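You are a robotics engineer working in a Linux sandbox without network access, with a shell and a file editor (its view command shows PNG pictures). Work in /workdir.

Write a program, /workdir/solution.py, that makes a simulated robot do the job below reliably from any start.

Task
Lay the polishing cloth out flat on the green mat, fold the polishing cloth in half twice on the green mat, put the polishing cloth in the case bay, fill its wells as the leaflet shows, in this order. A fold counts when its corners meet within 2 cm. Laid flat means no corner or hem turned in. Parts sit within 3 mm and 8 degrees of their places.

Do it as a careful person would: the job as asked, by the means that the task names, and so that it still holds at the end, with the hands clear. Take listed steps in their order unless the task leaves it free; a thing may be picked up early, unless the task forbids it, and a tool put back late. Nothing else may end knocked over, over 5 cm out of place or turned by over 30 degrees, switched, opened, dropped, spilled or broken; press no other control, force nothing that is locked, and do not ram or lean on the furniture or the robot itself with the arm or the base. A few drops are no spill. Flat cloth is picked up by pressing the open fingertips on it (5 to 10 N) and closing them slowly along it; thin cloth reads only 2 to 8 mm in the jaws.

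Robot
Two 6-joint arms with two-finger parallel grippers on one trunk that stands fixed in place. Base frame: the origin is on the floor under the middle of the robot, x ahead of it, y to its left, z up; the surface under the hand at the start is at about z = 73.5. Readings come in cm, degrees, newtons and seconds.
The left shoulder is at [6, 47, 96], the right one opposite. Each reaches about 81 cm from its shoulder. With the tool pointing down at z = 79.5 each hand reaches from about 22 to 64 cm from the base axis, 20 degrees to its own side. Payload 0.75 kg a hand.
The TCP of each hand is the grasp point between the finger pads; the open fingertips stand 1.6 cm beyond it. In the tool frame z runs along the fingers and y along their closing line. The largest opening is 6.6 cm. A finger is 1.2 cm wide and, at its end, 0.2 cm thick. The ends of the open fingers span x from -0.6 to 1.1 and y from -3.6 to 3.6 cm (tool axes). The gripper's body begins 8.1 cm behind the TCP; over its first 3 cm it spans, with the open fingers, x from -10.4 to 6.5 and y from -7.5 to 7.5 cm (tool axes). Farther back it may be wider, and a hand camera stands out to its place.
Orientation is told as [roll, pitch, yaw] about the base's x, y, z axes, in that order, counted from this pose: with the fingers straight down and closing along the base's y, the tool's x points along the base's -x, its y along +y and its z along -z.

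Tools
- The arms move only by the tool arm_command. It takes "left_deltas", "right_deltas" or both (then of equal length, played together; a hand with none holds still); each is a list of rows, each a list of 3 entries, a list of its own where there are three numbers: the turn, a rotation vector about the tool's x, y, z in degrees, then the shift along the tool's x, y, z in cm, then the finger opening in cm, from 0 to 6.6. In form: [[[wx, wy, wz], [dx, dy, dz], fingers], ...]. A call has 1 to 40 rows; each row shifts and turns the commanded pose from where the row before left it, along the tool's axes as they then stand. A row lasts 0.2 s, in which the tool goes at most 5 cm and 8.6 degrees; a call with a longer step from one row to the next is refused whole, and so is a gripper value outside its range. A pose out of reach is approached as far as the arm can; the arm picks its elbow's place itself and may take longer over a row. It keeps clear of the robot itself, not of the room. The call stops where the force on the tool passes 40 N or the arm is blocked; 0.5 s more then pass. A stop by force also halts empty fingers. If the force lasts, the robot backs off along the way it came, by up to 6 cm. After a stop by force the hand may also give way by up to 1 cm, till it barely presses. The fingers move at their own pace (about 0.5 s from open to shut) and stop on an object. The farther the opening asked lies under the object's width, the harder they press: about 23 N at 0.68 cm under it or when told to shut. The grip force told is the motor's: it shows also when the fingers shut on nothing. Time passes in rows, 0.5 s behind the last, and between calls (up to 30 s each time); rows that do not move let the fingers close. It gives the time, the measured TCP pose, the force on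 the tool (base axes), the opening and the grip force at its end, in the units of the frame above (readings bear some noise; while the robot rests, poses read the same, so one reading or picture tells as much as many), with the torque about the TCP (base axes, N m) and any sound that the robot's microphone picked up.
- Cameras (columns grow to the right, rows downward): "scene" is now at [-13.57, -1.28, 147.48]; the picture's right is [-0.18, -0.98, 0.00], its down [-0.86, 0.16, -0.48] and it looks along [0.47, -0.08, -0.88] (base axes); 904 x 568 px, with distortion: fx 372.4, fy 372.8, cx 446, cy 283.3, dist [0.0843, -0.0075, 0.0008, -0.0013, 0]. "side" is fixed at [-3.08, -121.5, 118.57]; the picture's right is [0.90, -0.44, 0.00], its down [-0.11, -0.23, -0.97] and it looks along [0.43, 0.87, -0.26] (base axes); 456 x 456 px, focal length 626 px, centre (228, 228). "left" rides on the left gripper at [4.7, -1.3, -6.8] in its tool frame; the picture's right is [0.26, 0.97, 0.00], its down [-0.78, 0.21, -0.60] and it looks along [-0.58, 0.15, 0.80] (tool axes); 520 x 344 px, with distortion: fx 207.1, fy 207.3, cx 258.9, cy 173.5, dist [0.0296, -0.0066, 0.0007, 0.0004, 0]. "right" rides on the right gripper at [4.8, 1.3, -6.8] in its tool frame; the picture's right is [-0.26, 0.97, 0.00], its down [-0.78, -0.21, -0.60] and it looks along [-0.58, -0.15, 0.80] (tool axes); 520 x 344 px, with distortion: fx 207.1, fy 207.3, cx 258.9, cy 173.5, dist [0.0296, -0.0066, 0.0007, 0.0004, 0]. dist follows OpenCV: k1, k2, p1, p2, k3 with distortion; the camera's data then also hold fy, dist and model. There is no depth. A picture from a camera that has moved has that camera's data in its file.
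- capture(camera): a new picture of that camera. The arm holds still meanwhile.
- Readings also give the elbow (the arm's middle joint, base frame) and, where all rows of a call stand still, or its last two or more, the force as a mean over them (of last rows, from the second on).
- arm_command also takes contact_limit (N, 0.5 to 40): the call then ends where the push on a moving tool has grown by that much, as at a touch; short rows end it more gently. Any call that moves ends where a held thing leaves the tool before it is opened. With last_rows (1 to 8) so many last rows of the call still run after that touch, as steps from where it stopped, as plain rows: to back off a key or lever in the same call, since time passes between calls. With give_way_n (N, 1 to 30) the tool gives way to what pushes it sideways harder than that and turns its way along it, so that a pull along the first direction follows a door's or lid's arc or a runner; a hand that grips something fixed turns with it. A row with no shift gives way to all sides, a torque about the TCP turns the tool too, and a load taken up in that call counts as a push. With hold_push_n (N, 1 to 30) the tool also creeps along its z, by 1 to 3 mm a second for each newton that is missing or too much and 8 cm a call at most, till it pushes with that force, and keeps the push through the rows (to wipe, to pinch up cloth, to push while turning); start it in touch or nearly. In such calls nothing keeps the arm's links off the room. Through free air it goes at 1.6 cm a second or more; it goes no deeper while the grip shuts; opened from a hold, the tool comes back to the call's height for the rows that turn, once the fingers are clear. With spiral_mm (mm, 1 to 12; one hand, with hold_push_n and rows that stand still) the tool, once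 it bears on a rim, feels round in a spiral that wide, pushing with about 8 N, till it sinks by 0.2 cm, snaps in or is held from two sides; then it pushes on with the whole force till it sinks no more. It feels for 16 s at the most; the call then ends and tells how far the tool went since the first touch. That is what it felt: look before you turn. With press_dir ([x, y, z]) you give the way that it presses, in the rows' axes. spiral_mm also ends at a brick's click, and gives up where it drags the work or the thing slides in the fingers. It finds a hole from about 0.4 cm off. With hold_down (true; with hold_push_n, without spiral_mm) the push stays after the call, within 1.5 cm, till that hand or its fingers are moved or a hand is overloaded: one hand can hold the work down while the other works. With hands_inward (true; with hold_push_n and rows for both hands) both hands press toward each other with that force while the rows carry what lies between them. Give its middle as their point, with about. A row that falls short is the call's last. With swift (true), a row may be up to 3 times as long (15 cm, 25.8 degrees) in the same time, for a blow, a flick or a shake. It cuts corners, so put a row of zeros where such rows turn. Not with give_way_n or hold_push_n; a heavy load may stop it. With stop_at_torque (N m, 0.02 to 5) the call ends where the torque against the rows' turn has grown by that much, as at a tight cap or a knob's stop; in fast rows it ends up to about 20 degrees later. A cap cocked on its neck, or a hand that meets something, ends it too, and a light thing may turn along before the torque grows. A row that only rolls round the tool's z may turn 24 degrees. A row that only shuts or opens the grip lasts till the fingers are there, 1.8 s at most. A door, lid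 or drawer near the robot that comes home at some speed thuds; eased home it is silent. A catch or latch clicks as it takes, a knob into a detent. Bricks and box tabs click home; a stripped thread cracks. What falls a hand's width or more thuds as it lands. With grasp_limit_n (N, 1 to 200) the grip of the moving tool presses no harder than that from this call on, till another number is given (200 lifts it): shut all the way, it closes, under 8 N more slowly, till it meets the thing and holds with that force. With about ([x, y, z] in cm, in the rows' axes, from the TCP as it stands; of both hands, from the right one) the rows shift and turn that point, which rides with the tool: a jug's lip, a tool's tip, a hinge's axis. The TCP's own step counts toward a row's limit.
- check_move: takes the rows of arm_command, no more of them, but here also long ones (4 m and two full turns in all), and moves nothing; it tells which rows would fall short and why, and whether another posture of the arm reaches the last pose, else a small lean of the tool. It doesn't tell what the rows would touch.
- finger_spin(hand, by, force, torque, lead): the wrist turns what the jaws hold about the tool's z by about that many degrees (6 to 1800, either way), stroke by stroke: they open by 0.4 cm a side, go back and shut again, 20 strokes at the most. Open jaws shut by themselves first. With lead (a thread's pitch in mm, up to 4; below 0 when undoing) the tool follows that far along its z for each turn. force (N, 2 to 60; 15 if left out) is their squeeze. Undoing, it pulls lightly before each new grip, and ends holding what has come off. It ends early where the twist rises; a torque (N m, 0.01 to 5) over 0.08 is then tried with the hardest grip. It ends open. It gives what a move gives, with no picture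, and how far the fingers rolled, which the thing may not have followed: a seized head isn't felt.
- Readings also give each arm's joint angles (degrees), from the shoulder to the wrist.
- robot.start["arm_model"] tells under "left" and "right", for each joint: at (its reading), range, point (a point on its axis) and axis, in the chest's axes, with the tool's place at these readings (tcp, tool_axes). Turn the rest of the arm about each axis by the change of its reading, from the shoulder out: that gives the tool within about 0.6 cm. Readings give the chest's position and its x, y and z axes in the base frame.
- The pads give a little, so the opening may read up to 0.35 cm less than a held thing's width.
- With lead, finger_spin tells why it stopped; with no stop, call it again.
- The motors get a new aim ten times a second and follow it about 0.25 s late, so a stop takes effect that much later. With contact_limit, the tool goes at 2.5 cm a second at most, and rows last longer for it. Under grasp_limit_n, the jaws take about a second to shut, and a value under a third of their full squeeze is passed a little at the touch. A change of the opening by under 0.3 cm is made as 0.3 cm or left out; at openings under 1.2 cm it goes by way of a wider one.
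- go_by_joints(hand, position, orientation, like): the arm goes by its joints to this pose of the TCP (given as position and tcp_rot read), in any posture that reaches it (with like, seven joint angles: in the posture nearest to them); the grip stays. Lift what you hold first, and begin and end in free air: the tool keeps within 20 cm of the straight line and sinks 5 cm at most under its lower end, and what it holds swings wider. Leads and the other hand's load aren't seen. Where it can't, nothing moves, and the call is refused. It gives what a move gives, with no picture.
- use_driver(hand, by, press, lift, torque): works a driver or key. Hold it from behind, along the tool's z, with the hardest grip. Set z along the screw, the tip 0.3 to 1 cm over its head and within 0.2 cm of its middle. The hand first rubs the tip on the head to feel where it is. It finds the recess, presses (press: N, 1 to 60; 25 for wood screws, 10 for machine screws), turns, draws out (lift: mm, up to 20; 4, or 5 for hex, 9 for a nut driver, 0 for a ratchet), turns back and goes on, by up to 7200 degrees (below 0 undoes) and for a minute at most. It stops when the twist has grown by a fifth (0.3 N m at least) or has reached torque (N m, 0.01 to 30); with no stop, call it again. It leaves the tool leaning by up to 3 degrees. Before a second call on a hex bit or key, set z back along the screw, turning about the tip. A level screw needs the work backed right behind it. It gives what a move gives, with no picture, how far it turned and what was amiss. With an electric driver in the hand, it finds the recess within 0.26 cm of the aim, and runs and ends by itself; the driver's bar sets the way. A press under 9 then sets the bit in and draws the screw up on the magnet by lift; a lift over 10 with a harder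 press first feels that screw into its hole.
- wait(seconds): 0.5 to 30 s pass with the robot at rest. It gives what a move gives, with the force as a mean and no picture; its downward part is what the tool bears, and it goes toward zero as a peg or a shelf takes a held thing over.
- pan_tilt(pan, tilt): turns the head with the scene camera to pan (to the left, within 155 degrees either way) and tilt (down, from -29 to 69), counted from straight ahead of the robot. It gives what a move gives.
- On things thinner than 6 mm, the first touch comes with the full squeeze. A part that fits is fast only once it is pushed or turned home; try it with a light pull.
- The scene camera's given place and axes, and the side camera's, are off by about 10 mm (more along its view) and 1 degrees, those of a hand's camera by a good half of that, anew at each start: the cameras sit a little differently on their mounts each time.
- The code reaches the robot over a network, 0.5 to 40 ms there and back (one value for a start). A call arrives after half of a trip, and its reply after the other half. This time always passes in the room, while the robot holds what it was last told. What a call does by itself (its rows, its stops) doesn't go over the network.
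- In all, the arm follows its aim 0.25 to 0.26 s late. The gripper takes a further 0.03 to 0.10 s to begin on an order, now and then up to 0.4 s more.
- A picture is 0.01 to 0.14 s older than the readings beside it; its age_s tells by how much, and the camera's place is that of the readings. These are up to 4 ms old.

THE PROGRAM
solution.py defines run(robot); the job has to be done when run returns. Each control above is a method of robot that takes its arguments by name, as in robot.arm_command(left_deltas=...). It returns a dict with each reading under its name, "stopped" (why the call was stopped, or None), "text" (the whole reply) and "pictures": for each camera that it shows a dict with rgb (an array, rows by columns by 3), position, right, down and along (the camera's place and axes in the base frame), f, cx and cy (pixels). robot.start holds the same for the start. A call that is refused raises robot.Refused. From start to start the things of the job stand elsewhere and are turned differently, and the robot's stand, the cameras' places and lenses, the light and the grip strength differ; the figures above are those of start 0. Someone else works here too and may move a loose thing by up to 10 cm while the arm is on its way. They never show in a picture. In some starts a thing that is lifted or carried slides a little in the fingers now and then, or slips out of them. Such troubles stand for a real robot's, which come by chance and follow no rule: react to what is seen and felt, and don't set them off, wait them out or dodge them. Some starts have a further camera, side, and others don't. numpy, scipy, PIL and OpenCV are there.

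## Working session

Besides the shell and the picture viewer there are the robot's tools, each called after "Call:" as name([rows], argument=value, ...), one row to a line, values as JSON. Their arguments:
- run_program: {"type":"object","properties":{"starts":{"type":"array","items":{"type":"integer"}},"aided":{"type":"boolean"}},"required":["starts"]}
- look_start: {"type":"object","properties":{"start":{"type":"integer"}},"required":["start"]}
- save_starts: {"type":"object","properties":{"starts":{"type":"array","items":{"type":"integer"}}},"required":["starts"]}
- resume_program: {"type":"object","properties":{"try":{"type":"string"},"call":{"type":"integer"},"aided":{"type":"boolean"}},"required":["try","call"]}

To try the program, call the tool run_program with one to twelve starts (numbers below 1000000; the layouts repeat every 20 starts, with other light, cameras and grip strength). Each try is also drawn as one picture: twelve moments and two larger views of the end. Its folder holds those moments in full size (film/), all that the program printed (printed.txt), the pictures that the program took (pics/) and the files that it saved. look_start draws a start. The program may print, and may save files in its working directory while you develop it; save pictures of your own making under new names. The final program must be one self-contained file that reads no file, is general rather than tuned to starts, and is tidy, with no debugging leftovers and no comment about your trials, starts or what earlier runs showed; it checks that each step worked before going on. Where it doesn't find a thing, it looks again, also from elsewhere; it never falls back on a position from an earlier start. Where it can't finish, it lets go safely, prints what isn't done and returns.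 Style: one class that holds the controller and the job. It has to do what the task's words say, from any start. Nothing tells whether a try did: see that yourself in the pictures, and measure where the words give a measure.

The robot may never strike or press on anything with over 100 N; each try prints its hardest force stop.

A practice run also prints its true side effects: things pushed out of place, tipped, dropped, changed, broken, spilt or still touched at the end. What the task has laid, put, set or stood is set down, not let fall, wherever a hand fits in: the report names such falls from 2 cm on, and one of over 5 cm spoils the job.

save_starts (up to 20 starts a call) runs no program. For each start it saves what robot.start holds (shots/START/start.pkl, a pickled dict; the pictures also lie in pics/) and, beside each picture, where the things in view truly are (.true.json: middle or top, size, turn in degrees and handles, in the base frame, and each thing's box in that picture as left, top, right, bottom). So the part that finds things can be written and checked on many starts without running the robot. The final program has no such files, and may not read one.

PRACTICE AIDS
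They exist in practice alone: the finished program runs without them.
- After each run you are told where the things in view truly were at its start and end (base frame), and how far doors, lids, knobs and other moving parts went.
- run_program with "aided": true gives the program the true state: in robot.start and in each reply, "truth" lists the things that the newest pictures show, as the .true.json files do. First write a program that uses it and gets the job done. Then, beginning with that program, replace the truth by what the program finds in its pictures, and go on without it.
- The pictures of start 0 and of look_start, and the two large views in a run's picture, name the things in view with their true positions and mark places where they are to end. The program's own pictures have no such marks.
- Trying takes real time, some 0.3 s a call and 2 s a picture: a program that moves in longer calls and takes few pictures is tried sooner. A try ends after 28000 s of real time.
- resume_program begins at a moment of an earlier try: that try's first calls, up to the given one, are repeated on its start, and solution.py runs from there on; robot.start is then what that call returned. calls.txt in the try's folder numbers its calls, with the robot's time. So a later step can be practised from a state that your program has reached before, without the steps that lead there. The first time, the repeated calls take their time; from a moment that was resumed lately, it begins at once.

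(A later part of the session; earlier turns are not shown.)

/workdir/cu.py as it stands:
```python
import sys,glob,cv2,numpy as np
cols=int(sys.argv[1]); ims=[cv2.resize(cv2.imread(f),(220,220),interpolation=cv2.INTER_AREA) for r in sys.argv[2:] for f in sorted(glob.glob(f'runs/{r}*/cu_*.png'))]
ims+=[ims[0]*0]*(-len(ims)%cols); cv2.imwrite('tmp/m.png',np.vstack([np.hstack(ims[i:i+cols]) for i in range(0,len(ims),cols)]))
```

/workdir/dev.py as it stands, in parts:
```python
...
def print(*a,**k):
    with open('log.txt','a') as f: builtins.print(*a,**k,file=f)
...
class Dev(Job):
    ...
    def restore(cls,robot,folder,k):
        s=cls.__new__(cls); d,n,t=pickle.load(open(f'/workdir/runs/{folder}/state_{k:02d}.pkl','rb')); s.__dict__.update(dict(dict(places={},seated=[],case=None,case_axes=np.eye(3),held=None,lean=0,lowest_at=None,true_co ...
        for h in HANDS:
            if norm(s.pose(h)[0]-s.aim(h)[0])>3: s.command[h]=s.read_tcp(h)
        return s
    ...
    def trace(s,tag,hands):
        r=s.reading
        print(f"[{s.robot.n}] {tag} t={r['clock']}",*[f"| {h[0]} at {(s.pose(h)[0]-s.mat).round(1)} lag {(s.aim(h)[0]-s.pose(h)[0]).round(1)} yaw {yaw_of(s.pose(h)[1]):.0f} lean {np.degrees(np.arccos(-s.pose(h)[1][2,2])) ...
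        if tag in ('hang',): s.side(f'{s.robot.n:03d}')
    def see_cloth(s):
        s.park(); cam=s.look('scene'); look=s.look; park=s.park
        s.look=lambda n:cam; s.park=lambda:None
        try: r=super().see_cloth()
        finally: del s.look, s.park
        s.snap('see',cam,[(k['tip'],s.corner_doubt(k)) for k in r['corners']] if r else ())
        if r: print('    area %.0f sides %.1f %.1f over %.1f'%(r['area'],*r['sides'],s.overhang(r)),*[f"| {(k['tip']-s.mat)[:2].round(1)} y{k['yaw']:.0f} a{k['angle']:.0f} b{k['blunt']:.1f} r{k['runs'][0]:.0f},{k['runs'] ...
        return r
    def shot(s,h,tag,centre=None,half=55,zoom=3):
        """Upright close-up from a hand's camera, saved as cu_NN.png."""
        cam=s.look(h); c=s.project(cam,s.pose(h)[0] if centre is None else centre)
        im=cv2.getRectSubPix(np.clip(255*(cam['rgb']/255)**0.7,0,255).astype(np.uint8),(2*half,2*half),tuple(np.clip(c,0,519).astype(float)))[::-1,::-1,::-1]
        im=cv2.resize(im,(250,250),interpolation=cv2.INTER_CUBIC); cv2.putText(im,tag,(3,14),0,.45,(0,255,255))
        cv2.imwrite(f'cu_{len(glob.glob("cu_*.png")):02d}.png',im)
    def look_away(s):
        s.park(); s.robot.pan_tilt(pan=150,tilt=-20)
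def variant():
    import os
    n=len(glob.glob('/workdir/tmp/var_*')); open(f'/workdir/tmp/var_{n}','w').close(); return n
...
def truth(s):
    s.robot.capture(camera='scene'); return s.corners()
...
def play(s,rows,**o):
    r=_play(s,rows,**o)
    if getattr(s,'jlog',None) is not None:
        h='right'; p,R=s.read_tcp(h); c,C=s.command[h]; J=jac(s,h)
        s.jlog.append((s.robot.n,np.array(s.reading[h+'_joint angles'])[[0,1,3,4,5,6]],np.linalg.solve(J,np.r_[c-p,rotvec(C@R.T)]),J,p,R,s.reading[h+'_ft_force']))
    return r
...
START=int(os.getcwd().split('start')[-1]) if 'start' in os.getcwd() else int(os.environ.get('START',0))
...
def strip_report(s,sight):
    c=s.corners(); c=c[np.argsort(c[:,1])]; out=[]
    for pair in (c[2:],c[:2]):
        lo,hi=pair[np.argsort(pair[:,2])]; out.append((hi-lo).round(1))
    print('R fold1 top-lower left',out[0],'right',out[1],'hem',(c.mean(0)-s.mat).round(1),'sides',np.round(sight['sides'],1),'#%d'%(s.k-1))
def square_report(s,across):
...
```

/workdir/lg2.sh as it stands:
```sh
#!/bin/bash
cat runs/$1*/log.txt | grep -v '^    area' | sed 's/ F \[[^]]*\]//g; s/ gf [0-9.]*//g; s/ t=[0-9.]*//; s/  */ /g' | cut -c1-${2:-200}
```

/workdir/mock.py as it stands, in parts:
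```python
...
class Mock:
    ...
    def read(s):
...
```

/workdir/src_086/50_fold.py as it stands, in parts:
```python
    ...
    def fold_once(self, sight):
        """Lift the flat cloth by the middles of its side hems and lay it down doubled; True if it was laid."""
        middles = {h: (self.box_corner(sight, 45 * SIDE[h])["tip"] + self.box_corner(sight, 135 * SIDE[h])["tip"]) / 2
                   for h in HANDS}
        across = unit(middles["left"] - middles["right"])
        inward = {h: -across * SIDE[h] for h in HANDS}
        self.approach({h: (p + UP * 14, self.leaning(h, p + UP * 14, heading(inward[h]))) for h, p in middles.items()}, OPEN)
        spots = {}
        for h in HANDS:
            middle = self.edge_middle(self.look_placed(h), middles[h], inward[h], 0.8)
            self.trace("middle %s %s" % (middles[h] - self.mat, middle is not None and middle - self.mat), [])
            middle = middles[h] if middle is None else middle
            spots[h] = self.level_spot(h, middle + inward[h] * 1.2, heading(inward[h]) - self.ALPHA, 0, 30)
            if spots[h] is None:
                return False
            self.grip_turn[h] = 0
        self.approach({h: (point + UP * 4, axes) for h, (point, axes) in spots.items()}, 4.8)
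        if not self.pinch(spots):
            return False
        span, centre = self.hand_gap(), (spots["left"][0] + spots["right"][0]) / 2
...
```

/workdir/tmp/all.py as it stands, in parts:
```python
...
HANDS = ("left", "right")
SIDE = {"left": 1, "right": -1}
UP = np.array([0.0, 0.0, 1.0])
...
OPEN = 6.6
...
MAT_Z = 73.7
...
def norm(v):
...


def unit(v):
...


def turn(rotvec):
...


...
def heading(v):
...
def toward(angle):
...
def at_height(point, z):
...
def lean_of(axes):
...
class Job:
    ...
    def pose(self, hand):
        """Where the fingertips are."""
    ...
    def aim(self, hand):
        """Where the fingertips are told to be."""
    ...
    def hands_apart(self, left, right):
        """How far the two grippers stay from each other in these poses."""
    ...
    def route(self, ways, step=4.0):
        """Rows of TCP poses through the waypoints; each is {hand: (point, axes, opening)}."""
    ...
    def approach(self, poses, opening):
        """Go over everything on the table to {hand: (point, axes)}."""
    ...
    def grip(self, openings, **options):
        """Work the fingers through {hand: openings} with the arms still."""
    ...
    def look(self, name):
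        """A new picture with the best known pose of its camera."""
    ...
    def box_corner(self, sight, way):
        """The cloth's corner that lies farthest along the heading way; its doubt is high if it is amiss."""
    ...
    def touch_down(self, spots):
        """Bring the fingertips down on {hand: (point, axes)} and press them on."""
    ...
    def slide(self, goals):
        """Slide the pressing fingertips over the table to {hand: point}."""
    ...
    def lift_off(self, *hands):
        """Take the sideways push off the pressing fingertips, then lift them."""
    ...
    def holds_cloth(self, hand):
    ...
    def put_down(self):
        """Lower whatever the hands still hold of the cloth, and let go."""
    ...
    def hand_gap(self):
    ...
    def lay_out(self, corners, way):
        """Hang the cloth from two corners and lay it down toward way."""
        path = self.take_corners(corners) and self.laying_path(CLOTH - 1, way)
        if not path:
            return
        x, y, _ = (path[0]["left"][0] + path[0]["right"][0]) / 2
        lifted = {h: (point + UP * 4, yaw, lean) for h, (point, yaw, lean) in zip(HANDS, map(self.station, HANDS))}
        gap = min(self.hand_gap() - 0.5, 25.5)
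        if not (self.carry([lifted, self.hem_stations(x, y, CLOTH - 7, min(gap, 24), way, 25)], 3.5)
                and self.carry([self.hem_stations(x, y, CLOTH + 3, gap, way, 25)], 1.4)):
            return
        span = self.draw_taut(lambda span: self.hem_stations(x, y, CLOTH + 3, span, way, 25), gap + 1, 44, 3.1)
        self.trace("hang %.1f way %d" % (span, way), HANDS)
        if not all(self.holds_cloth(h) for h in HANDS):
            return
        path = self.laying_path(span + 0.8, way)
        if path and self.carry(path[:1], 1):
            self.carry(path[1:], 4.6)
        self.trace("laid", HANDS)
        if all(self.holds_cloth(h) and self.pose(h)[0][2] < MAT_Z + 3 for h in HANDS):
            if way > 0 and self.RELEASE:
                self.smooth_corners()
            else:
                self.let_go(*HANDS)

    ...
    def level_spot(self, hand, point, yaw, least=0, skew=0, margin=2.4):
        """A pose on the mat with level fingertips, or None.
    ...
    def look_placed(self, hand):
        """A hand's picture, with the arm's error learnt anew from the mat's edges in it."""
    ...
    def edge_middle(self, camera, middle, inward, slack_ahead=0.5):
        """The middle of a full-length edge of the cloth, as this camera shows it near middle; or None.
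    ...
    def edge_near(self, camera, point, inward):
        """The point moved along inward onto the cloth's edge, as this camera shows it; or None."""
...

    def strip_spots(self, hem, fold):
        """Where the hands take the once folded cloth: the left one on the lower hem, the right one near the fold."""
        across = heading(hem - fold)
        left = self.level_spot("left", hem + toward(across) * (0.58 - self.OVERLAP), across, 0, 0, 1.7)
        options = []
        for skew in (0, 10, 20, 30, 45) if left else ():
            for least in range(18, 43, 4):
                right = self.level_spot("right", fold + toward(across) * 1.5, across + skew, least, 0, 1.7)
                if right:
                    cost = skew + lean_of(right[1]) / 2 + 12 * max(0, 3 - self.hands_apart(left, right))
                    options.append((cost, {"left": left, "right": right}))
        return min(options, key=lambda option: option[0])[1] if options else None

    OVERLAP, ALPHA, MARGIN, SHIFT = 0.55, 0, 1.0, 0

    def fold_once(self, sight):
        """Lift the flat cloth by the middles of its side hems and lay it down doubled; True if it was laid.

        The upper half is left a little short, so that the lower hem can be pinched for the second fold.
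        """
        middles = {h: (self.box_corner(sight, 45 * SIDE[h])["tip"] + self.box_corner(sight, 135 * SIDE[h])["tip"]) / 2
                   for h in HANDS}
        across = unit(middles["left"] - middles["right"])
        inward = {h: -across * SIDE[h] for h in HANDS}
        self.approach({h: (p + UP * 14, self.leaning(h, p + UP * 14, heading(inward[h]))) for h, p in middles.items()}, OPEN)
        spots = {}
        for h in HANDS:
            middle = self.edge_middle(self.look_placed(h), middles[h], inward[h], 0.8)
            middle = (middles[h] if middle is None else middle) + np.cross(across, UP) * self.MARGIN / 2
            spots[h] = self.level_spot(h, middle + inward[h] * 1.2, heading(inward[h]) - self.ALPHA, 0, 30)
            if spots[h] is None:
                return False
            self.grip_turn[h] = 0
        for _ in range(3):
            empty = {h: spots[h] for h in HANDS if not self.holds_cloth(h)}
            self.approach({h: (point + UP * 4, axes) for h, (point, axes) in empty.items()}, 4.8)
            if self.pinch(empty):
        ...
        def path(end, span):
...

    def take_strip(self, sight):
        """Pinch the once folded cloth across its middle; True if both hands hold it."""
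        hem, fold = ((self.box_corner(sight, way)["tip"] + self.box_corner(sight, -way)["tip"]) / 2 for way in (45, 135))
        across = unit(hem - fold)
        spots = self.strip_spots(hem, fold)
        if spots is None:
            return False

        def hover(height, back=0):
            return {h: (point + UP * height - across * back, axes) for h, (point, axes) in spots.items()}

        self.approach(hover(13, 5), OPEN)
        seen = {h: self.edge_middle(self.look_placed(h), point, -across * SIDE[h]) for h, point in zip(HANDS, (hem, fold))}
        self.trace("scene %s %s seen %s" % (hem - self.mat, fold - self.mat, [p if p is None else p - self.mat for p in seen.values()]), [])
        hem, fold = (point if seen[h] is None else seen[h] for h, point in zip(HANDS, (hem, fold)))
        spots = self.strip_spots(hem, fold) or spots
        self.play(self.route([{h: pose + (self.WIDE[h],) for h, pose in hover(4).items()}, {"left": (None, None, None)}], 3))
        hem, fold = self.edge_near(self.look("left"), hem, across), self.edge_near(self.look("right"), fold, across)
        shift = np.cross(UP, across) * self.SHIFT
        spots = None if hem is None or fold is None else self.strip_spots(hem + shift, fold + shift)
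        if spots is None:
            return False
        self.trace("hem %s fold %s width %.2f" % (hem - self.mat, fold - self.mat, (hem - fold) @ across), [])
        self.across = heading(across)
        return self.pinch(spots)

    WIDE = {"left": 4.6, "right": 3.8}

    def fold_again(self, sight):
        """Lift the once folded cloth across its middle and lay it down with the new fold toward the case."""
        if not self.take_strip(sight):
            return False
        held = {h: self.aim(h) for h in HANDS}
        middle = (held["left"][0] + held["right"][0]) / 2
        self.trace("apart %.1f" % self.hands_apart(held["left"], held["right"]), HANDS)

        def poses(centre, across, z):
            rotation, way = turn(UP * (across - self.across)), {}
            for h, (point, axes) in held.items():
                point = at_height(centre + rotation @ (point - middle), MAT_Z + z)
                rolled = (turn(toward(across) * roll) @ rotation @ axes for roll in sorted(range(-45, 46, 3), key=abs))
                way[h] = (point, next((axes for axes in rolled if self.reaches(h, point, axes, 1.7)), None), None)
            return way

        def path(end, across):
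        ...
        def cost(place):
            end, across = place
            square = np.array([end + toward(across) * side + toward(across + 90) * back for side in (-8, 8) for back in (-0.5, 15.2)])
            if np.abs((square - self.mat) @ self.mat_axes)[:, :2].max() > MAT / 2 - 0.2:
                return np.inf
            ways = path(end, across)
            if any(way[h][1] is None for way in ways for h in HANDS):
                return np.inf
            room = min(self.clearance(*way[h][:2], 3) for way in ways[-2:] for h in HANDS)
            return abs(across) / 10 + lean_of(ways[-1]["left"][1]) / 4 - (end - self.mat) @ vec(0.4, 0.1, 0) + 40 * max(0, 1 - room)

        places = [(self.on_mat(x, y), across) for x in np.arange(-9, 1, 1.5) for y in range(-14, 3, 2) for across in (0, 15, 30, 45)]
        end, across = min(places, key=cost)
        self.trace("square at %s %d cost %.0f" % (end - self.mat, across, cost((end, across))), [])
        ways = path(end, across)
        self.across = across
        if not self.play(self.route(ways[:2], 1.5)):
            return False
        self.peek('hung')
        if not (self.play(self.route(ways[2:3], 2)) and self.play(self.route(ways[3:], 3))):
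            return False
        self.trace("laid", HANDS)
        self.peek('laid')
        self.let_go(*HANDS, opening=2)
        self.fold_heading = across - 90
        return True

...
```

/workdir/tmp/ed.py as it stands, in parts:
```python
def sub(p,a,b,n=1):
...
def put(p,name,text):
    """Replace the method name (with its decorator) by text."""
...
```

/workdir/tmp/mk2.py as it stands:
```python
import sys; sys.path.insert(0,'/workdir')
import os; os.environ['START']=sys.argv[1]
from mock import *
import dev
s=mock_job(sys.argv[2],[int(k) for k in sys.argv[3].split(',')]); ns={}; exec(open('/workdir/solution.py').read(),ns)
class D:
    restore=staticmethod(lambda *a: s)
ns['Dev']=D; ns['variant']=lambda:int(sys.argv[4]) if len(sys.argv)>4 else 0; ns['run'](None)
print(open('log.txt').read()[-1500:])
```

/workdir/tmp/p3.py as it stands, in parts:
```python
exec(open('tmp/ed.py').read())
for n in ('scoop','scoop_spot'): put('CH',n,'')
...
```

```bash
cd /workdir; rm -f tmp/var_*; cp -r src src_090; cat > tmp/e.py <<'E'
exec(open('tmp/ed.py').read())
put('FO','strip_spots','''
    def strip_spots(self, hem, fold):
        """Where the hands take the once folded cloth: the left one on the lower hem, the right one on the fold."""
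        across = heading(hem - fold)
        left = self.level_spot("left", hem + toward(across) * (0.5 - self.OVERLAP), across, 0, 0, 1.7)
        options = []
        for skew in (0, 10, 20, 30, 45) if left else ():
            for least in range(18, 43, 4):
                right = self.level_spot("right", fold + toward(across) * self.RIN, across + skew, least, 0, 1.7)
                if right:
                    cost = skew + lean_of(right[1]) / 2 + 12 * max(0, 3 - self.hands_apart(left, right))
                    options.append((cost, {"left": left, "right": right}))
        return min(options, key=lambda option: option[0])[1] if options else None

    OVERLAP, ALPHA, SHIFT, RIN, SLIDE, TILT = 0.6, 10, 0, 0.8, 1.6, 0
''') if False else None
sub('FO','(0.58 - self.OVERLAP)','(0.5 - self.OVERLAP)')
sub('FO','fold + toward(across) * 1.5,','fold + toward(across) * self.RIN,')
sub('FO','OVERLAP, ALPHA, MARGIN, SHIFT = 0.55, 0, 1.0, 0','OVERLAP, ALPHA, SHIFT, RIN, SLIDE, TILT, PULL = 0.6, 10, 0, 0.8, 1.6, 0, 0')
sub('FO','''True if it was laid.

        The upper half is left a little short, so that the lower hem can be pinched for the second fold.
        """''','''True if it was laid."""''')
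sub('FO','''middle = (middles[h] if middle is None else middle) + np.cross(across, UP) * self.MARGIN / 2''','''middle = middles[h] if middle is None else middle''')
put('FO','take_strip','''
    def take_strip(self, sight):
        """Pinch the once folded cloth across its middle; True if both hands hold it.

        A pinch takes one layer only, so the upper hem is first stroked back to bare the lower one, on which it rides.
        """
        hem, fold = ((self.box_corner(sight, way)["tip"] + self.box_corner(sight, -way)["tip"]) / 2 for way in (45, 135))
        across = unit(hem - fold)
        spots = self.strip_spots(hem, fold)
        if spots is None:
            return False

        def hover(height, left_back, right_back):
            return {h: (spots[h][0] + UP * height - across * back, spots[h][1], self.WIDE[h])
                    for h, back in zip(HANDS, (left_back, right_back))}

        self.approach({h: place[:2] for h, place in hover(13, 5, 5).items()}, OPEN)
        seen = {h: self.edge_middle(self.look_placed(h), point, -across * SIDE[h]) for h, point in zip(HANDS, (hem, fold))}
        self.trace("scene %s %s seen %s" % (hem - self.mat, fold - self.mat, [p if p is None else p - self.mat for p in seen.values()]), [])
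        hem, fold = (point if seen[h] is None else seen[h] for h, point in zip(HANDS, (hem, fold)))
        spots = self.strip_spots(hem, fold) or spots
        self.play(self.route([hover(4, 1.3, 5)], 3))
        self.touch_down({"left": (spots["left"][0] - across * 1.3, spots["left"][1])})
        start = self.pose("left")[0]
        self.slide({"left": start - across * self.SLIDE})
        self.trace("R slid %s" % (self.pose("left")[0] - start), [])
        self.lift_off("left")
        self.play(self.route([hover(4, 0, 0), {"left": (None, None, None)}], 3))
        hem, fold = self.edge_near(self.look("left"), hem, across), self.edge_near(self.look("right"), fold, across)
        shift = np.cross(UP, across) * self.SHIFT
        spots = None if hem is None or fold is None else self.strip_spots(hem + shift, fold + shift)
        if spots is None:
            return False
        self.trace("hem %s fold %s width %.2f" % (hem - self.mat, fold - self.mat, (hem - fold) @ across), [])
        self.across = heading(across)
        return self.pinch(spots, 0.2)

    WIDE = {"left": 4.6, "right": 3.8}
''')
put('CH','pinch','''
    def correct_touch(self, spots, tolerance):
        """Set pressing fingertips down anew where they have missed {hand: (point, axes)}."""
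        for _ in range(2):
            misses = {h: at_height(spots[h][0] - self.pose(h)[0], 0) for h in spots}
            aims = {h: self.aim(h) for h in spots if norm(misses[h]) > tolerance}
            self.trace("miss %s" % [m[:2].round(2) for m in misses.values()], [])
            if not aims:
                return
            self.play(self.route([{h: (point + misses[h] * share + UP * lift, axes, None) for h, (point, axes) in aims.items()}
                                  for share, lift in ((0, 2.6), (1, 2.6), (1, 0))], 0.7))

    def pinch(self, spots, tolerance=0.6):
        """Press the open fingers on {hand: (point, axes)}, shut them and lift a little; True if all hold."""
        self.touch_down(spots)
        self.correct_touch(spots, tolerance)
        self.trace("down off %s" % [(self.pose(h)[0] - spots[h][0]).round(2) for h in spots], spots)
        self.peek("down")
        self.grip({h: [0, 0] for h in spots})
        self.play(self.route([{h: (point + UP * 2.6, axes, 0) for h, (point, axes) in spots.items()}], 0.8))
        self.grip({h: [0] for h in spots})
        self.trace("pinch", spots)
        self.peek("up")
        return all(self.holds_cloth(h) for h in spots)
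''')
sub('FO','''        def poses(centre, across, z):
            rotation, way = turn(UP * (across - self.across)), {}
            for h, (point, axes) in held.items():
                point = at_height(centre + rotation @ (point - middle), MAT_Z + z)''','''        def poses(centre, across, z, tilt=0):
            rotation, way = turn(UP * (across - self.across)), {}
            for h, (point, axes) in held.items():
                arm = rotation @ at_height(point - middle, 0)
                arm = arm + unit(arm) * self.PULL / 2
                point = at_height(centre, MAT_Z + z) + turn(toward(across + 90) * tilt) @ arm''')
sub('FO','''        self.peek('hung')
''','''        self.peek('hung')
        if self.TILT:
            self.play(self.route([poses(middle, held_across, 20, self.TILT), poses(middle, held_across, 18, self.TILT), poses(middle, held_across, 20, self.TILT), ways[1]], 2))
            self.peek('tilted')
''')
sub('FO','''        ways = path(end, across)
        self.across = across
''','''        ways, held_across = path(end, across), self.across
''')
sub('FO','''        self.trace("laid", HANDS)
        self.peek('laid')''','''        self.across = across
        self.trace("laid", HANDS)
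        self.peek('laid')''')
E
python3 tmp/e.py; cat > solution.py <<'E'
import sys; sys.path.insert(0,'/workdir')
from dev import *
from dev import print
import traceback
class X(Dev):
    def peek(s,tag):
        if tag in('down','up','hung'): s.shot('left',tag,half=90)
        if tag in('down','up'): s.shot('right',tag,half=90)
        if tag!='down':
            c=truth(s); p=s.pose('left')[0]; d=(c-p)@turn(UP*s.across); print('R',tag,'along',d[:,0].round(1),'out',d[:,1].round(1),'z',d[:,2].round(1),'gap %.1f'%s.hand_gap())
def run(robot):
    s=Dev.restore(robot,{391:'087_start391',240:'088_start240'}[START],5); s.__class__=X; v=variant()
    s.TILT=(0,30)[v]
    try:
        sight=s.see_cloth(); strip_report(s,sight)
        ok=s.fold_again(sight); s.put_down(); s.see_cloth(); print('R',ok); square_report(s,s.across)
    except Exception: print(traceback.format_exc())
    finally: s.held=None; s.look_away()
E
python3 tmp/mk2.py 391 087_start391 5,5 1 | tail -8
```

```text
R tilted along [ 0.4 -0.5 -0.6  0.4] out [ 15.3 -13.9 -14.3  15.2] z [-15.9 -15.9 -15.8 -15.2] gap 14.1
[45] laid t=32 | l at [4.3 4.1 1. ] lag [0.8 0.9 0.3] yaw 44 lean 3 F [0, 0, 0] op 0.2 gf 0 | r at [-5.8 -4.   1.4] lag [ 0.7 -0.9 -0.1] yaw 44 lean 26 F [0, 0, 0] op 0.2 gf 0
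R laid along [  0.  -20.8 -21.1  -0. ] out [10.8 -9.7 -9.9 10.7] z [-0.9 -0.9 -0.8 -0.2] gap 12.9
[50] SNAP 1 see t=35 [[-3.3, 11.7, 0.1], [-3.5, -17.5, 0.1], [-3.6, -17.9, 0.2], [-3.3, 11.6, 0.8]] top 74.5 open 0.51
    area 445 sides 15.3 30.0 over -0.4 | [-17.7 -18.2] y45 a90 b0.2 r16,32 d0.1 | [-18.   11.5] y-43 a92 b0.3 r32,16 d0.2 | [-2.6 11.9] y-135 a82 b0.3 r17,32 d0.3 | [ -2.5 -17.9] y139 a84 b0.6 r10,17 d0.8
R True
R square along [ 10.5 -10.3 -10.6  10.4] out [ 10.3 -10.2 -10.4  10.3] z [0.1 0.1 0.2 0.8] SPREAD 29.60 #1
```

Call:
resume_program(try="087_start391", call=129, aided=true)

```text
start 391: the program ran to its end; ended at 229 s after 53 calls; force stops 0; side effects: none; picture: runs/091_start391/film.png
truly, at the start (base frame, cm): polishing cloth middle [51.0, 36.2, 75.2], its own corners [[56.3, 41.8, 74.3], [47.6, 38.7, 73.6], [40.8, 27.7, 73.9], [62.0, 33.2, 73.6]], 28% lying open; green mat top [51.0, 11.0, 73.7], turned -90.0 degrees; case bay top [56.5, -20.0, 73.9], turned -90.0 degrees; lens spray middle [39.1, -21.0, 77.9], turned -94.0 degrees; dust blower middle [41.4, -31.5, 77.9], turned 17.0 degrees; swab tube middle [43.1, -42.2, 77.3], turned -54.0 degrees; dusting brush middle [41.6, -13.8, 77.1], turned -69.0 degrees; grease pot middle [49.8, -44.0, 75.3], turned 5.0 degrees; colour filter middle [32.0, -37.3, 75.1], turned -30.0 degrees; colour filter middle [35.0, -28.5, 75.1], turned -117.0 degrees
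truly, at the end (base frame, cm): polishing cloth middle [45.2, 15.4, 74.2], its own corners [[46.9, 25.4, 74.3], [46.9, 24.7, 74.1], [45.3, 25.0, 74.1], [47.4, 24.8, 74.8]], 26% lying open; green mat top [51.0, 11.0, 73.7], turned -90.0 degrees; case bay top [56.5, -20.0, 73.9], turned -90.0 degrees; lens spray middle [39.1, -21.0, 77.9], turned -94.0 degrees; dust blower middle [41.4, -31.5, 77.9], turned 17.0 degrees; swab tube middle [43.1, -42.2, 77.3], turned -54.0 degrees; dusting brush middle [41.6, -13.8, 77.1], turned -69.0 degrees; grease pot middle [49.8, -44.0, 75.3], turned 5.0 degrees; colour filter middle [32.0, -37.3, 75.1], turned -30.0 degrees; colour filter middle [35.0, -28.5, 75.1], turned -117.0 degrees; narrow copper plate middle [37.0, -44.5, 74.9], turned -90.0 degrees; wide copper plate middle [37.0, -49.5, 74.9], turned -90.0 degrees; wide copper plate middle [37.0, -56.3, 74.9], turned -90.0 degrees; plate rest middle [37.0, -53.5, 74.1], turned 0.0 degrees; narrow copper plate middle [37.0, -61.7, 74.9], turned -90.0 degrees; lower cell frame middle [47.0, -55.0, 74.1], turned -90.0 degrees
```

Call:
resume_program(try="088_start240", call=117, aided=true)

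```text
start 240: the program ran to its end; ended at 221 s after 56 calls; force stops 0; side effects: none; picture: runs/092_start240/film.png
truly, at the start (base frame, cm): polishing cloth middle [51.6, 38.3, 74.9], its own corners [[55.9, 45.3, 72.0], [48.5, 39.7, 73.6], [42.5, 30.1, 73.6], [62.6, 35.6, 73.6]], 27% lying open; green mat top [51.0, 6.0, 73.7], turned -90.0 degrees; case bay top [56.5, -25.0, 73.9], turned -90.0 degrees; lens spray middle [32.7, -27.9, 77.9], turned 76.0 degrees; dust blower middle [41.3, -27.2, 77.9], turned -83.0 degrees; swab tube middle [33.1, -17.2, 77.3], turned -169.0 degrees; dusting brush middle [42.0, -33.4, 77.1], turned -109.0 degrees; grease pot middle [41.3, -20.6, 75.3], turned 159.0 degrees; colour filter middle [36.6, -38.0, 75.1], turned -121.0 degrees; colour filter middle [49.2, -49.6, 75.1], turned 172.0 degrees; optics care case middle [56.5, -30.0, 74.7], turned -90.0 degrees; narrow copper plate middle [37.0, -49.5, 74.9], turned -90.0 degrees; wide copper plate middle [37.0, -54.5, 74.9], turned -90.0 degrees; lower cell frame middle [47.0, -60.0, 74.1], turned -90.0 degrees; plate rest middle [37.0, -58.5, 74.1], turned 0.0 degrees; wide copper plate middle [37.0, -61.3, 74.9], turned -90.0 degrees
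truly, at the end (base frame, cm): polishing cloth middle [42.7, 12.2, 74.2], its own corners [[47.6, 20.8, 74.2], [48.2, 20.3, 74.0], [47.4, 21.1, 73.8], [47.6, 20.0, 74.8]], 26% lying open; green mat top [51.0, 6.0, 73.7], turned -90.0 degrees; case bay top [56.5, -25.0, 73.9], turned -90.0 degrees; lens spray middle [32.7, -27.9, 77.9], turned 76.0 degrees; dust blower middle [41.3, -27.2, 77.9], turned -83.0 degrees; swab tube middle [33.1, -17.2, 77.3], turned -169.0 degrees; dusting brush middle [42.0, -33.4, 77.1], turned -109.0 degrees; grease pot middle [41.3, -20.6, 75.3], turned 159.0 degrees; colour filter middle [36.6, -38.0, 75.1], turned -121.0 degrees; colour filter middle [49.2, -49.6, 75.1], turned 172.0 degrees; narrow copper plate middle [37.0, -49.5, 74.9], turned -90.0 degrees; wide copper plate middle [37.0, -54.5, 74.9], turned -90.0 degrees; plate rest middle [37.0, -58.5, 74.1], turned 0.0 degrees; wide copper plate middle [37.0, -61.3, 74.9], turned -90.0 degrees; narrow copper plate middle [37.0, -66.7, 74.9], turned -90.0 degrees; lower cell frame middle [47.0, -60.0, 74.1], turned -90.0 degrees
```

```bash
cd /workdir; ./lg2.sh 091 230;  ./lg2.sh 092 230; python3 cu.py 5 091_start391 092_start240
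```

```text
[131] SNAP 6 see [[-3.3, 11.7, 0.1], [-3.5, -17.5, 0.1], [-3.6, -17.9, 0.2], [-3.3, 11.6, 0.8]] top 74.5 open 0.51
R fold1 top-lower left [ 0. -0.1 0.7] right [-0.1 -0.4 0.1] hem [-3.4 -3. 0.3] sides [15.4 30. ] #6
[133] edge 29.83
[134] edge 29.76
[134] scene [-2.56 -2.98 0.1 ] [-17.85 -3.34 0.1 ] seen [array([-2.98, -3.07, 0.1 ]), array([-17.6 , -3.32, 0.1 ])]
[148] slid 1.6,13 1.5,8 1.2,8 0.7,7 0.5,8 | l at [-5.6 -3.2 0.3] lag [-2.3 -0.7 -1.5] yaw 3 lean 1 op 4.6
[148] R slid [-1.53 0.02 -0.03]
[152] hem [-3.05 -3.07 0.1 ] fold [-17.68 -3.32 0.1 ] width 14.63
[161] miss [array([-0.26, 0. ]), array([-0. , -0.12])]
[162] miss [array([-0.14, -0.11]), array([ 0.01, -0.12])]
[162] down off [array([0.14, 0.11, 0.11]), array([-0.01, 0.12, 0.13])] | l at [-3. -3. 0.2] lag [-0.3 0.3 -1.6] yaw 1 lean 0 op 4.62 | r at [-16.9 -3.2 0.4] lag [-0.3 -0.6 -1.6] yaw 1 lean 27 op 3.78
[167] pinch | l at [-3.4 -2.7 1.3] lag [ 0.3 -0.4 1.4] yaw 1 lean 2 op 0.27 | r at [-17. -3.7 1.2] lag [0.2 0.4 1.7] yaw 1 lean 26 op 0.21
R up along [ 0.4 -0.6 -1. -0.1] out [ 12.6 -13.2 -13.4 12.3] z [-1.2 -1.2 -1.1 -0.5] gap 13.6
[170] apart 3.3 | l at [-3.4 -2.7 1.3] lag [ 0.3 -0.4 1.4] yaw 1 lean 2 op 0.27 | r at [-17. -3.7 1.2] lag [0.2 0.4 1.7] yaw 1 lean 26 op 0.21
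[170] square at [-1.5 -0.01 0. ] 45 cost 5
R hung along [ 0.9 0.2 -0.8 1.5] out [ 0.8 -0.1 -0.5 1.4] z [-13.3 -13. -13.5 -11.5] gap 13.6
[175] laid | l at [3.4 4.4 1.8] lag [-0. 0.4 -0.5] yaw 44 lean 1 op 0.27 | r at [-6.9 -4.3 0.7] lag [ 0.5 -0.6 0.6] yaw 45 lean 26 op 0.23
R laid along [1.8 1.3 0.4 1.7] out [12.4 11.9 13.2 11.6] z [-1.2 -1.4 -1.4 -0.7] gap 13.5
[180] SNAP 7 see [[-4.1, 14.4, 0.6], [-4.1, 13.7, 0.4], [-5.7, 14.0, 0.4], [-3.6, 13.8, 1.1]] top 75.9 open 0.26
R True
R square along [ 0.5 -0. -0.9 0.4] out [ 0.1 -0.4 1. -0.7] z [0.6 0.4 0.4 1.1] SPREAD 2.22 #7
[119] SNAP 6 see [[-2.9, 16.0, 0.1], [-2.5, -12.9, 0.1], [-2.5, -13.6, 0.7], [-2.7, 15.9, 0.7]] top 74.5 open 0.52
R fold1 top-lower left [ 0.2 -0.1 0.6] right [ 0. -0.7 0.6] hem [-2.6 1.3 0.4] sides [15.2 30.2] #6
[121] edge 30.07
[122] edge 30.39
[122] scene [-2.11 1.25 0.1 ] [-17.04 0.95 0.1 ] seen [array([-2.38, 1.28, 0.1 ]), array([-17. , 1.1, 0.1])]
[138] slid 1.6,13 1.6,7 1.0,7 0.8,7 0.6,8 0.4,8 0.2,9 | l at [-5.6 0.5 0.2] lag [-2.1 -0.7 -1.2] yaw 2 lean 2 op 4.62
[138] R slid [-2.14 -0.57 -0.02]
[142] hem [-2.52 1.28 0.1 ] fold [-17.07 1.09 0.1 ] width 14.55
[151] miss [array([-0.14, 0.03]), array([-0. , -0.06])]
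[151] down off [array([ 0.14, -0.03, 0.08]), array([0. , 0.06, 0.18])] | l at [-2.5 1.2 0.2] lag [-0.4 0.1 -1.3] yaw 1 lean 1 op 4.59 | r at [-16.3 1.2 0.5] lag [-0.4 0.1 -1. ] yaw 1 lean 27 op 3.66
[156] pinch | l at [-3. 1.7 1.4] lag [ 0.4 -0.4 1.3] yaw 1 lean 2 op 0.18 | r at [-16.3 0.6 1.2] lag [0.1 0.5 1.7] yaw 1 lean 26 op 0.21
R up along [ 0.1 0.6 0.7 -0.4] out [ 12.9 -12.9 -13.4 12.2] z [-1.3 -1.3 -0.9 -0.7] gap 13.3
[159] apart 3.3 | l at [-3. 1.7 1.4] lag [ 0.4 -0.4 1.3] yaw 1 lean 2 op 0.18 | r at [-16.3 0.6 1.2] lag [0.1 0.5 1.7] yaw 1 lean 26 op 0.21
[159] square at [-6. -0.01 0. ] 15 cost 5
R hung along [ 0.5 -0. -0.7 0.8] out [-0.4 -1.2 -3. 0.5] z [-13.5 -13.1 -14. -11.6] gap 13.3
R tilted along [-0.3 -1.3 -1.3 -0.4] out [ 0.9 -0.8 -3. 1.4] z [-13.8 -13.4 -13.7 -12.1] gap 12.9
[166] laid | l at [0.3 1.9 1.1] lag [ 0.3 -0.2 0.2] yaw 14 lean 6 op 0.18 | r at [-12.7 -1.7 0.6] lag [ 0.1 -0.1 0.7] yaw 16 lean 26 op 0.21
R laid along [-0.3 0.2 -0.4 -0.5] out [13.4 12.7 13.7 12.6] z [-0.6 -0.8 -1. -0. ] gap 13.6
[171] SNAP 7 see [[-3.4, 14.8, 0.5], [-2.8, 14.3, 0.3], [-3.6, 15.1, 0.1], [-3.4, 14.0, 1.1]] top 76.1 open 0.26
R True
R square along [-0. 0.4 -0.1 -0.2] out [ 0.3 -0.4 0.6 -0.5] z [0.5 0.3 0.1 1.1] SPREAD 1.50 #7
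```

View /workdir/tmp/m.png

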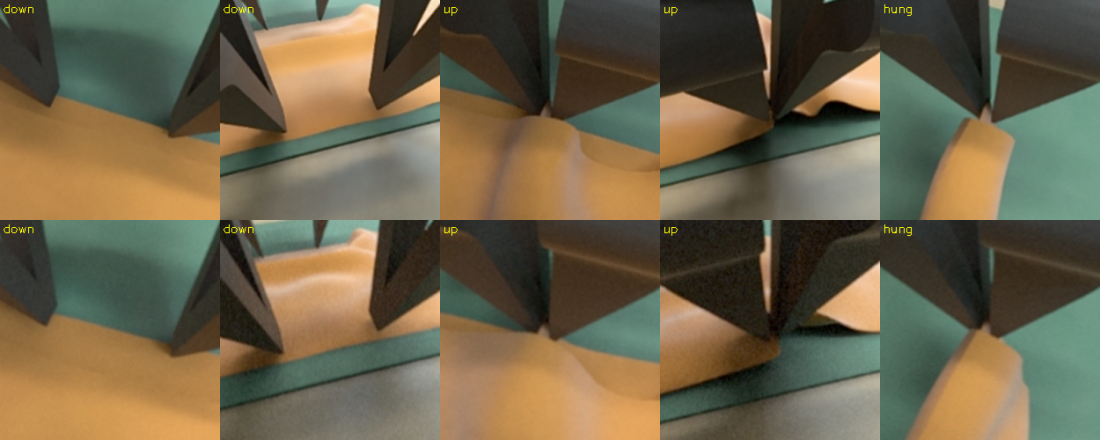

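```bash
cd /workdir; for f in runs/07[7-9]*/log.txt; do awk -v f=$(basename $(dirname $f)) '/hang .* way 1/{w=1;h=$3} /SNAP/{if(w==1){sub(/.*t=[0-9.]* /,""); s=$0; w=2; next}} /^    area/{if(w==2){print f,h,s,$1,$2; w=0}}' $f; done | cut -c1-190; grep -h "^R " runs/081*/log.txt runs/080*/log.txt | grep -E "lay|pull|variant" | cut -c1-150
```

```text
079_start101 27.1 [[-15.8, 11.5, 0.1], [-17.0, -17.1, 0.6], [9.1, -17.3, 0.5], [11.6, 11.6, 0.1]] top 76.7 open 0.85 area 747
079_start101 27.3 [[12.0, 11.1, 1.9], [7.5, -17.8, 2.1], [-16.5, -16.5, 0.1], [-16.1, 12.0, 0.1]] top 76.1 open 0.86 area 792
079_start103 26.8 [[-17.7, -17.0, 0.9], [4.3, -4.2, 0.2], [12.0, 11.2, 0.7], [-17.1, 11.3, 0.1]] top 75.7 open 0.69 area 607
079_start104 26.9 [[-16.9, 16.1, 0.1], [4.9, 16.8, 0.1], [11.0, -10.5, 0.2], [-18.3, -11.8, 0.4]] top 75.9 open 0.81 area 706
079_start104 27.9 [[-16.2, 17.3, 1.8], [3.5, 14.9, 0.1], [12.0, -10.6, 0.3], [-16.6, -11.1, 1.2]] top 75.5 open 0.9 area 798
079_start104 29.3 [[-17.7, 16.2, 1.0], [9.2, 17.1, 1.4], [11.2, -12.4, 1.1], [-17.2, -12.9, 0.9]] top 75.3 open 0.96 area 874
079_start105 28.3 [[-16.6, 11.9, 1.2], [-17.3, -16.6, 0.8], [11.3, -15.9, 0.5], [6.1, 11.9, 0.1]] top 75.3 open 0.89 area 778
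079_start105 27.8 [[-17.0, 12.3, 0.1], [-16.8, -16.1, 0.1], [10.7, -14.5, 0.3], [6.3, 14.3, 0.6]] top 76.1 open 0.83 area 717
079_start105 28.5 [[5.9, 13.6, 1.5], [7.6, -15.7, 1.4], [-18.2, -18.7, 0.4], [-17.8, 10.8, 0.1]] top 76.6 open 0.82 area 751
079_start108 26.3 [[-16.8, 14.2, 0.5], [-15.3, -12.4, 0.1], [-15.4, 14.2, 0.6], [5.8, 16.7, 1.3]] top 77.1 open 0.43 area 401
079_start114 27.1 [[13.4, 16.0, 0.3], [13.2, -13.6, 0.1], [-16.0, -13.0, 1.5], [-15.9, 15.1, 0.8]] top 75.2 open 0.98 area 858
R variant virtual 0 edge 0 hem_edge 1
R lay a833 lnrf [29.4 29.5 28.7 28.5] diag [40.1 42. ] z [ 0.5 -0.1  0.3  1.5] top 1.6 over 1.5 #2
R pull a877 lnrf [29.7 29.  29.5 29.6] diag [41.2 42. ] z [0.6 0.1 0.3 0.5] top 0.6 over -0.1 #3
R variant virtual 1 edge 0 hem_edge 1
R lay a220 lnrf [19.9 11.1 15.9 18.6] diag [14.3 24.4] z [ 0.1 -8.8 -0.1 -0.1] top 4.8 over 22.6 #2
R variant virtual 0 edge 1 hem_edge 1
R lay a307 lnrf [14.6  6.6 28.3 28.6] diag [15.7 33.7] z [0.1 0.7 0.  0.1] top 5.5 over 4.6 #2
R variant virtual 1 edge 1 hem_edge 1
R lay a832 lnrf [28.6 29.1 27.7 28.9] diag [39.7 41.1] z [0.2 0.1 0.2 0.4] top 1.4 over -0.3 #2
R pull a868 lnrf [29.7 29.3 29.3 29. ] diag [41.2 41.7] z [0.3 0.1 0.2 0.2] top 1.4 over -0.7 #3
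R variant virtual 0 edge 0 hem_edge 0
R lay a806 lnrf [28.3 29.5 29.  27.8] diag [39.2 41.8] z [0.1 0.1 0.3 0.9] top 1.7 over 1.1 #2
R pull a842 lnrf [25.  28.9 29.1 29.1] diag [37. 42.] z [0.1 0.  0.3 0.9] top 1.5 over 1.4 #3
R pull a822 lnrf [22.2 29.3 29.1 28.8] diag [35.4 41.5] z [ 0.4 -0.1  0.3  0.8] top 1.4 over 3.6 #4
R variant virtual 1 edge 0 hem_edge 0
R lay a267 lnrf [10.7 17.1 23.8 19. ] diag [24.6 14.9] z [-9.1 -0.1 -0.1 -0.1] top 5.1 over 23.0 #2
R variant virtual 0 edge 1 hem_edge 0
R lay a804 lnrf [26.9 29.5 28.4 28. ] diag [38.  41.7] z [0.1 0.1 0.3 0.9] top 2.4 over -0.9 #2
R pull a840 lnrf [28.3 29.2 28.4 27.3] diag [39.1 40.9] z [0.1 0.1 0.3 0.3] top 2.1 over -0.1 #3
R pull a854 lnrf [28.9 29.  28.8 27.8] diag [39.5 41.5] z [0.1 0.1 0.3 0.7] top 1.6 over 0.3 #4
R variant virtual 1 edge 1 hem_edge 0
R lay a859 lnrf [29.7 29.5 27.6 29.3] diag [40.7 41.4] z [0.6 0.1 0.2 0.1] top 1.2 over 0.4 #2
R pull a870 lnrf [29.5 29.1 29.2 29.2] diag [41.3 41.6] z [0.6 0.1 0.2 0.1] top 0.7 over -0.6 #3
R lay a812 nrfl [27.8 28.3 29.  29.6] diag [39.3 41.8] z [0.3 1.3 0.9 0.1] top 1.9 #2
R lay a442 nrfl [ 4.  28.9 36.5 21.5] diag [28.2 25.4] z [ 0.4  0.1  0.5 -0.1] top 3.3 #2
R lay a296 nrfl [ 4.4 15.4  2.4 20.7] diag [18.7 17.6] z [0.9 1.8 0.1 0.2] top 9.1 #3
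R lay a521 nrfl [23.6 27.   9.3 19.1] diag [27.7 19.8] z [0.4 0.1 0.1 0.1] top 2.9 #4
R lay a392 nrfl [ 5.2 25.7 41.6 23.9] diag [24.3 28.1] z [0.2 0.1 0.7 0.8] top 2.1 #5
R lay a561 nrfl [25.2 26.9  9.6 28.2] diag [21.3 36.5] z [0.8 0.1 1.1 1.1] top 4.2 #6
R lay a809 nrfl [23.1 26.9 23.1 29.1] diag [39.  33.4] z [0.4 0.8 2.1 1.7] top 2.1 #7
R lay a155 nrfl [3.5 8.2 4.7 3.3] diag [6.  6.5] z [0.1 0.2 0.6 1.9] top 4.0 #2
R lay a214 nrfl [ 4.7 12.2 13.9  9.1] diag [ 9.3 13. ] z [0.6 2.5 0.6 0.3] top 4.8 #3
R lay a178 nrfl [ 6.6  4.5 18.3 13.8] diag [ 5.3 20.3] z [1.1 0.6 4.4 0.1] top 5.1 #4
R lay a181 nrfl [7.3 4.8 9.4 9.4] diag [ 8.7 10.8] z [0.1 3.4 0.1 1.4] top 4.7 #5
R lay a181 nrfl [7.3 4.8 9.4 9.4] diag [ 8.7 10.8] z [0.1 3.4 0.1 1.4] top 4.7 #6
R lay a181 nrfl [7.3 4.8 9.4 9.4] diag [ 8.7 10.8] z [0.1 3.4 0.1 1.4] top 4.7 #7
R lay a181 nrfl [7.3 4.8 9.4 9.4] diag [ 8.7 10.8] z [0.1 3.4 0.1 1.4] top 4.7 #8
R lay a181 nrfl [7.3 4.8 9.4 9.4] diag [ 8.7 10.8] z [0.1 3.4 0.1 1.4] top 4.7 #9
R lay a181 nrfl [7.3 4.8 9.4 9.4] diag [ 8.7 10.8] z [0.1 3.4 0.1 1.4] top 4.7 #10
R lay a181 nrfl [7.3 4.8 9.4 9.4] diag [ 8.7 10.8] z [0.1 3.4 0.1 1.4] top 4.7 #11
R lay a181 nrfl [7.3 4.8 9.4 9.4] diag [ 8.7 10.8] z [0.1 3.4 0.1 1.4] top 4.7 #12
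R lay a171 nrfl [ 6.7  4.8  9.6 10.1] diag [ 8.8 10.7] z [0.7 3.5 0.1 1.4] top 4.6 #13
R lay a171 nrfl [ 6.7  4.8  9.6 10.1] diag [ 8.8 10.7] z [0.7 3.5 0.1 1.4] top 4.6 #14
R lay a250 nrfl [ 8.7 14.   4.7  5.3] diag [ 8.1 13.3] z [1.4 0.2 0.1 0.1] top 5.3 #2
R lay a260 nrfl [ 8.8 14.7  5.2  5.5] diag [ 8.7 13.6] z [1.3 0.2 0.1 0.1] top 5.5 #3
R lay a361 nrfl [18.1  5.1 13.7 25.9] diag [21.6 17.4] z [0.1 1.4 0.1 0.1] top 5.1 #4
R lay a715 nrfl [27.6 25.3 23.  28.6] diag [35.9 37.8] z [0.1 1.4 2.5 0.1] top 3.1 #5
R lay a810 nrfl [28.9 26.  28.1 28.4] diag [37.4 41.2] z [1.6 0.2 1.1 1.1] top 1.8 #6
R lay a763 nrfl [27.  28.1 28.5 29.6] diag [38.5 41.4] z [0.2 2.5 0.6 0.1] top 2.5 #2
R lay a777 nrfl [28.5 27.4 28.4 29.5] diag [39.  41.5] z [0.3 1.5 0.1 0.1] top 2.0 #2
R lay a822 nrfl [29.7 28.1 28.5 29.4] diag [42.  39.8] z [0.1 0.2 1.5 1. ] top 1.8 #2
R lay a773 nrfl [29.5 26.  26.5 29.7] diag [39.6 39.2] z [0.1 0.2 0.1 0.1] top 2.5 #2
```

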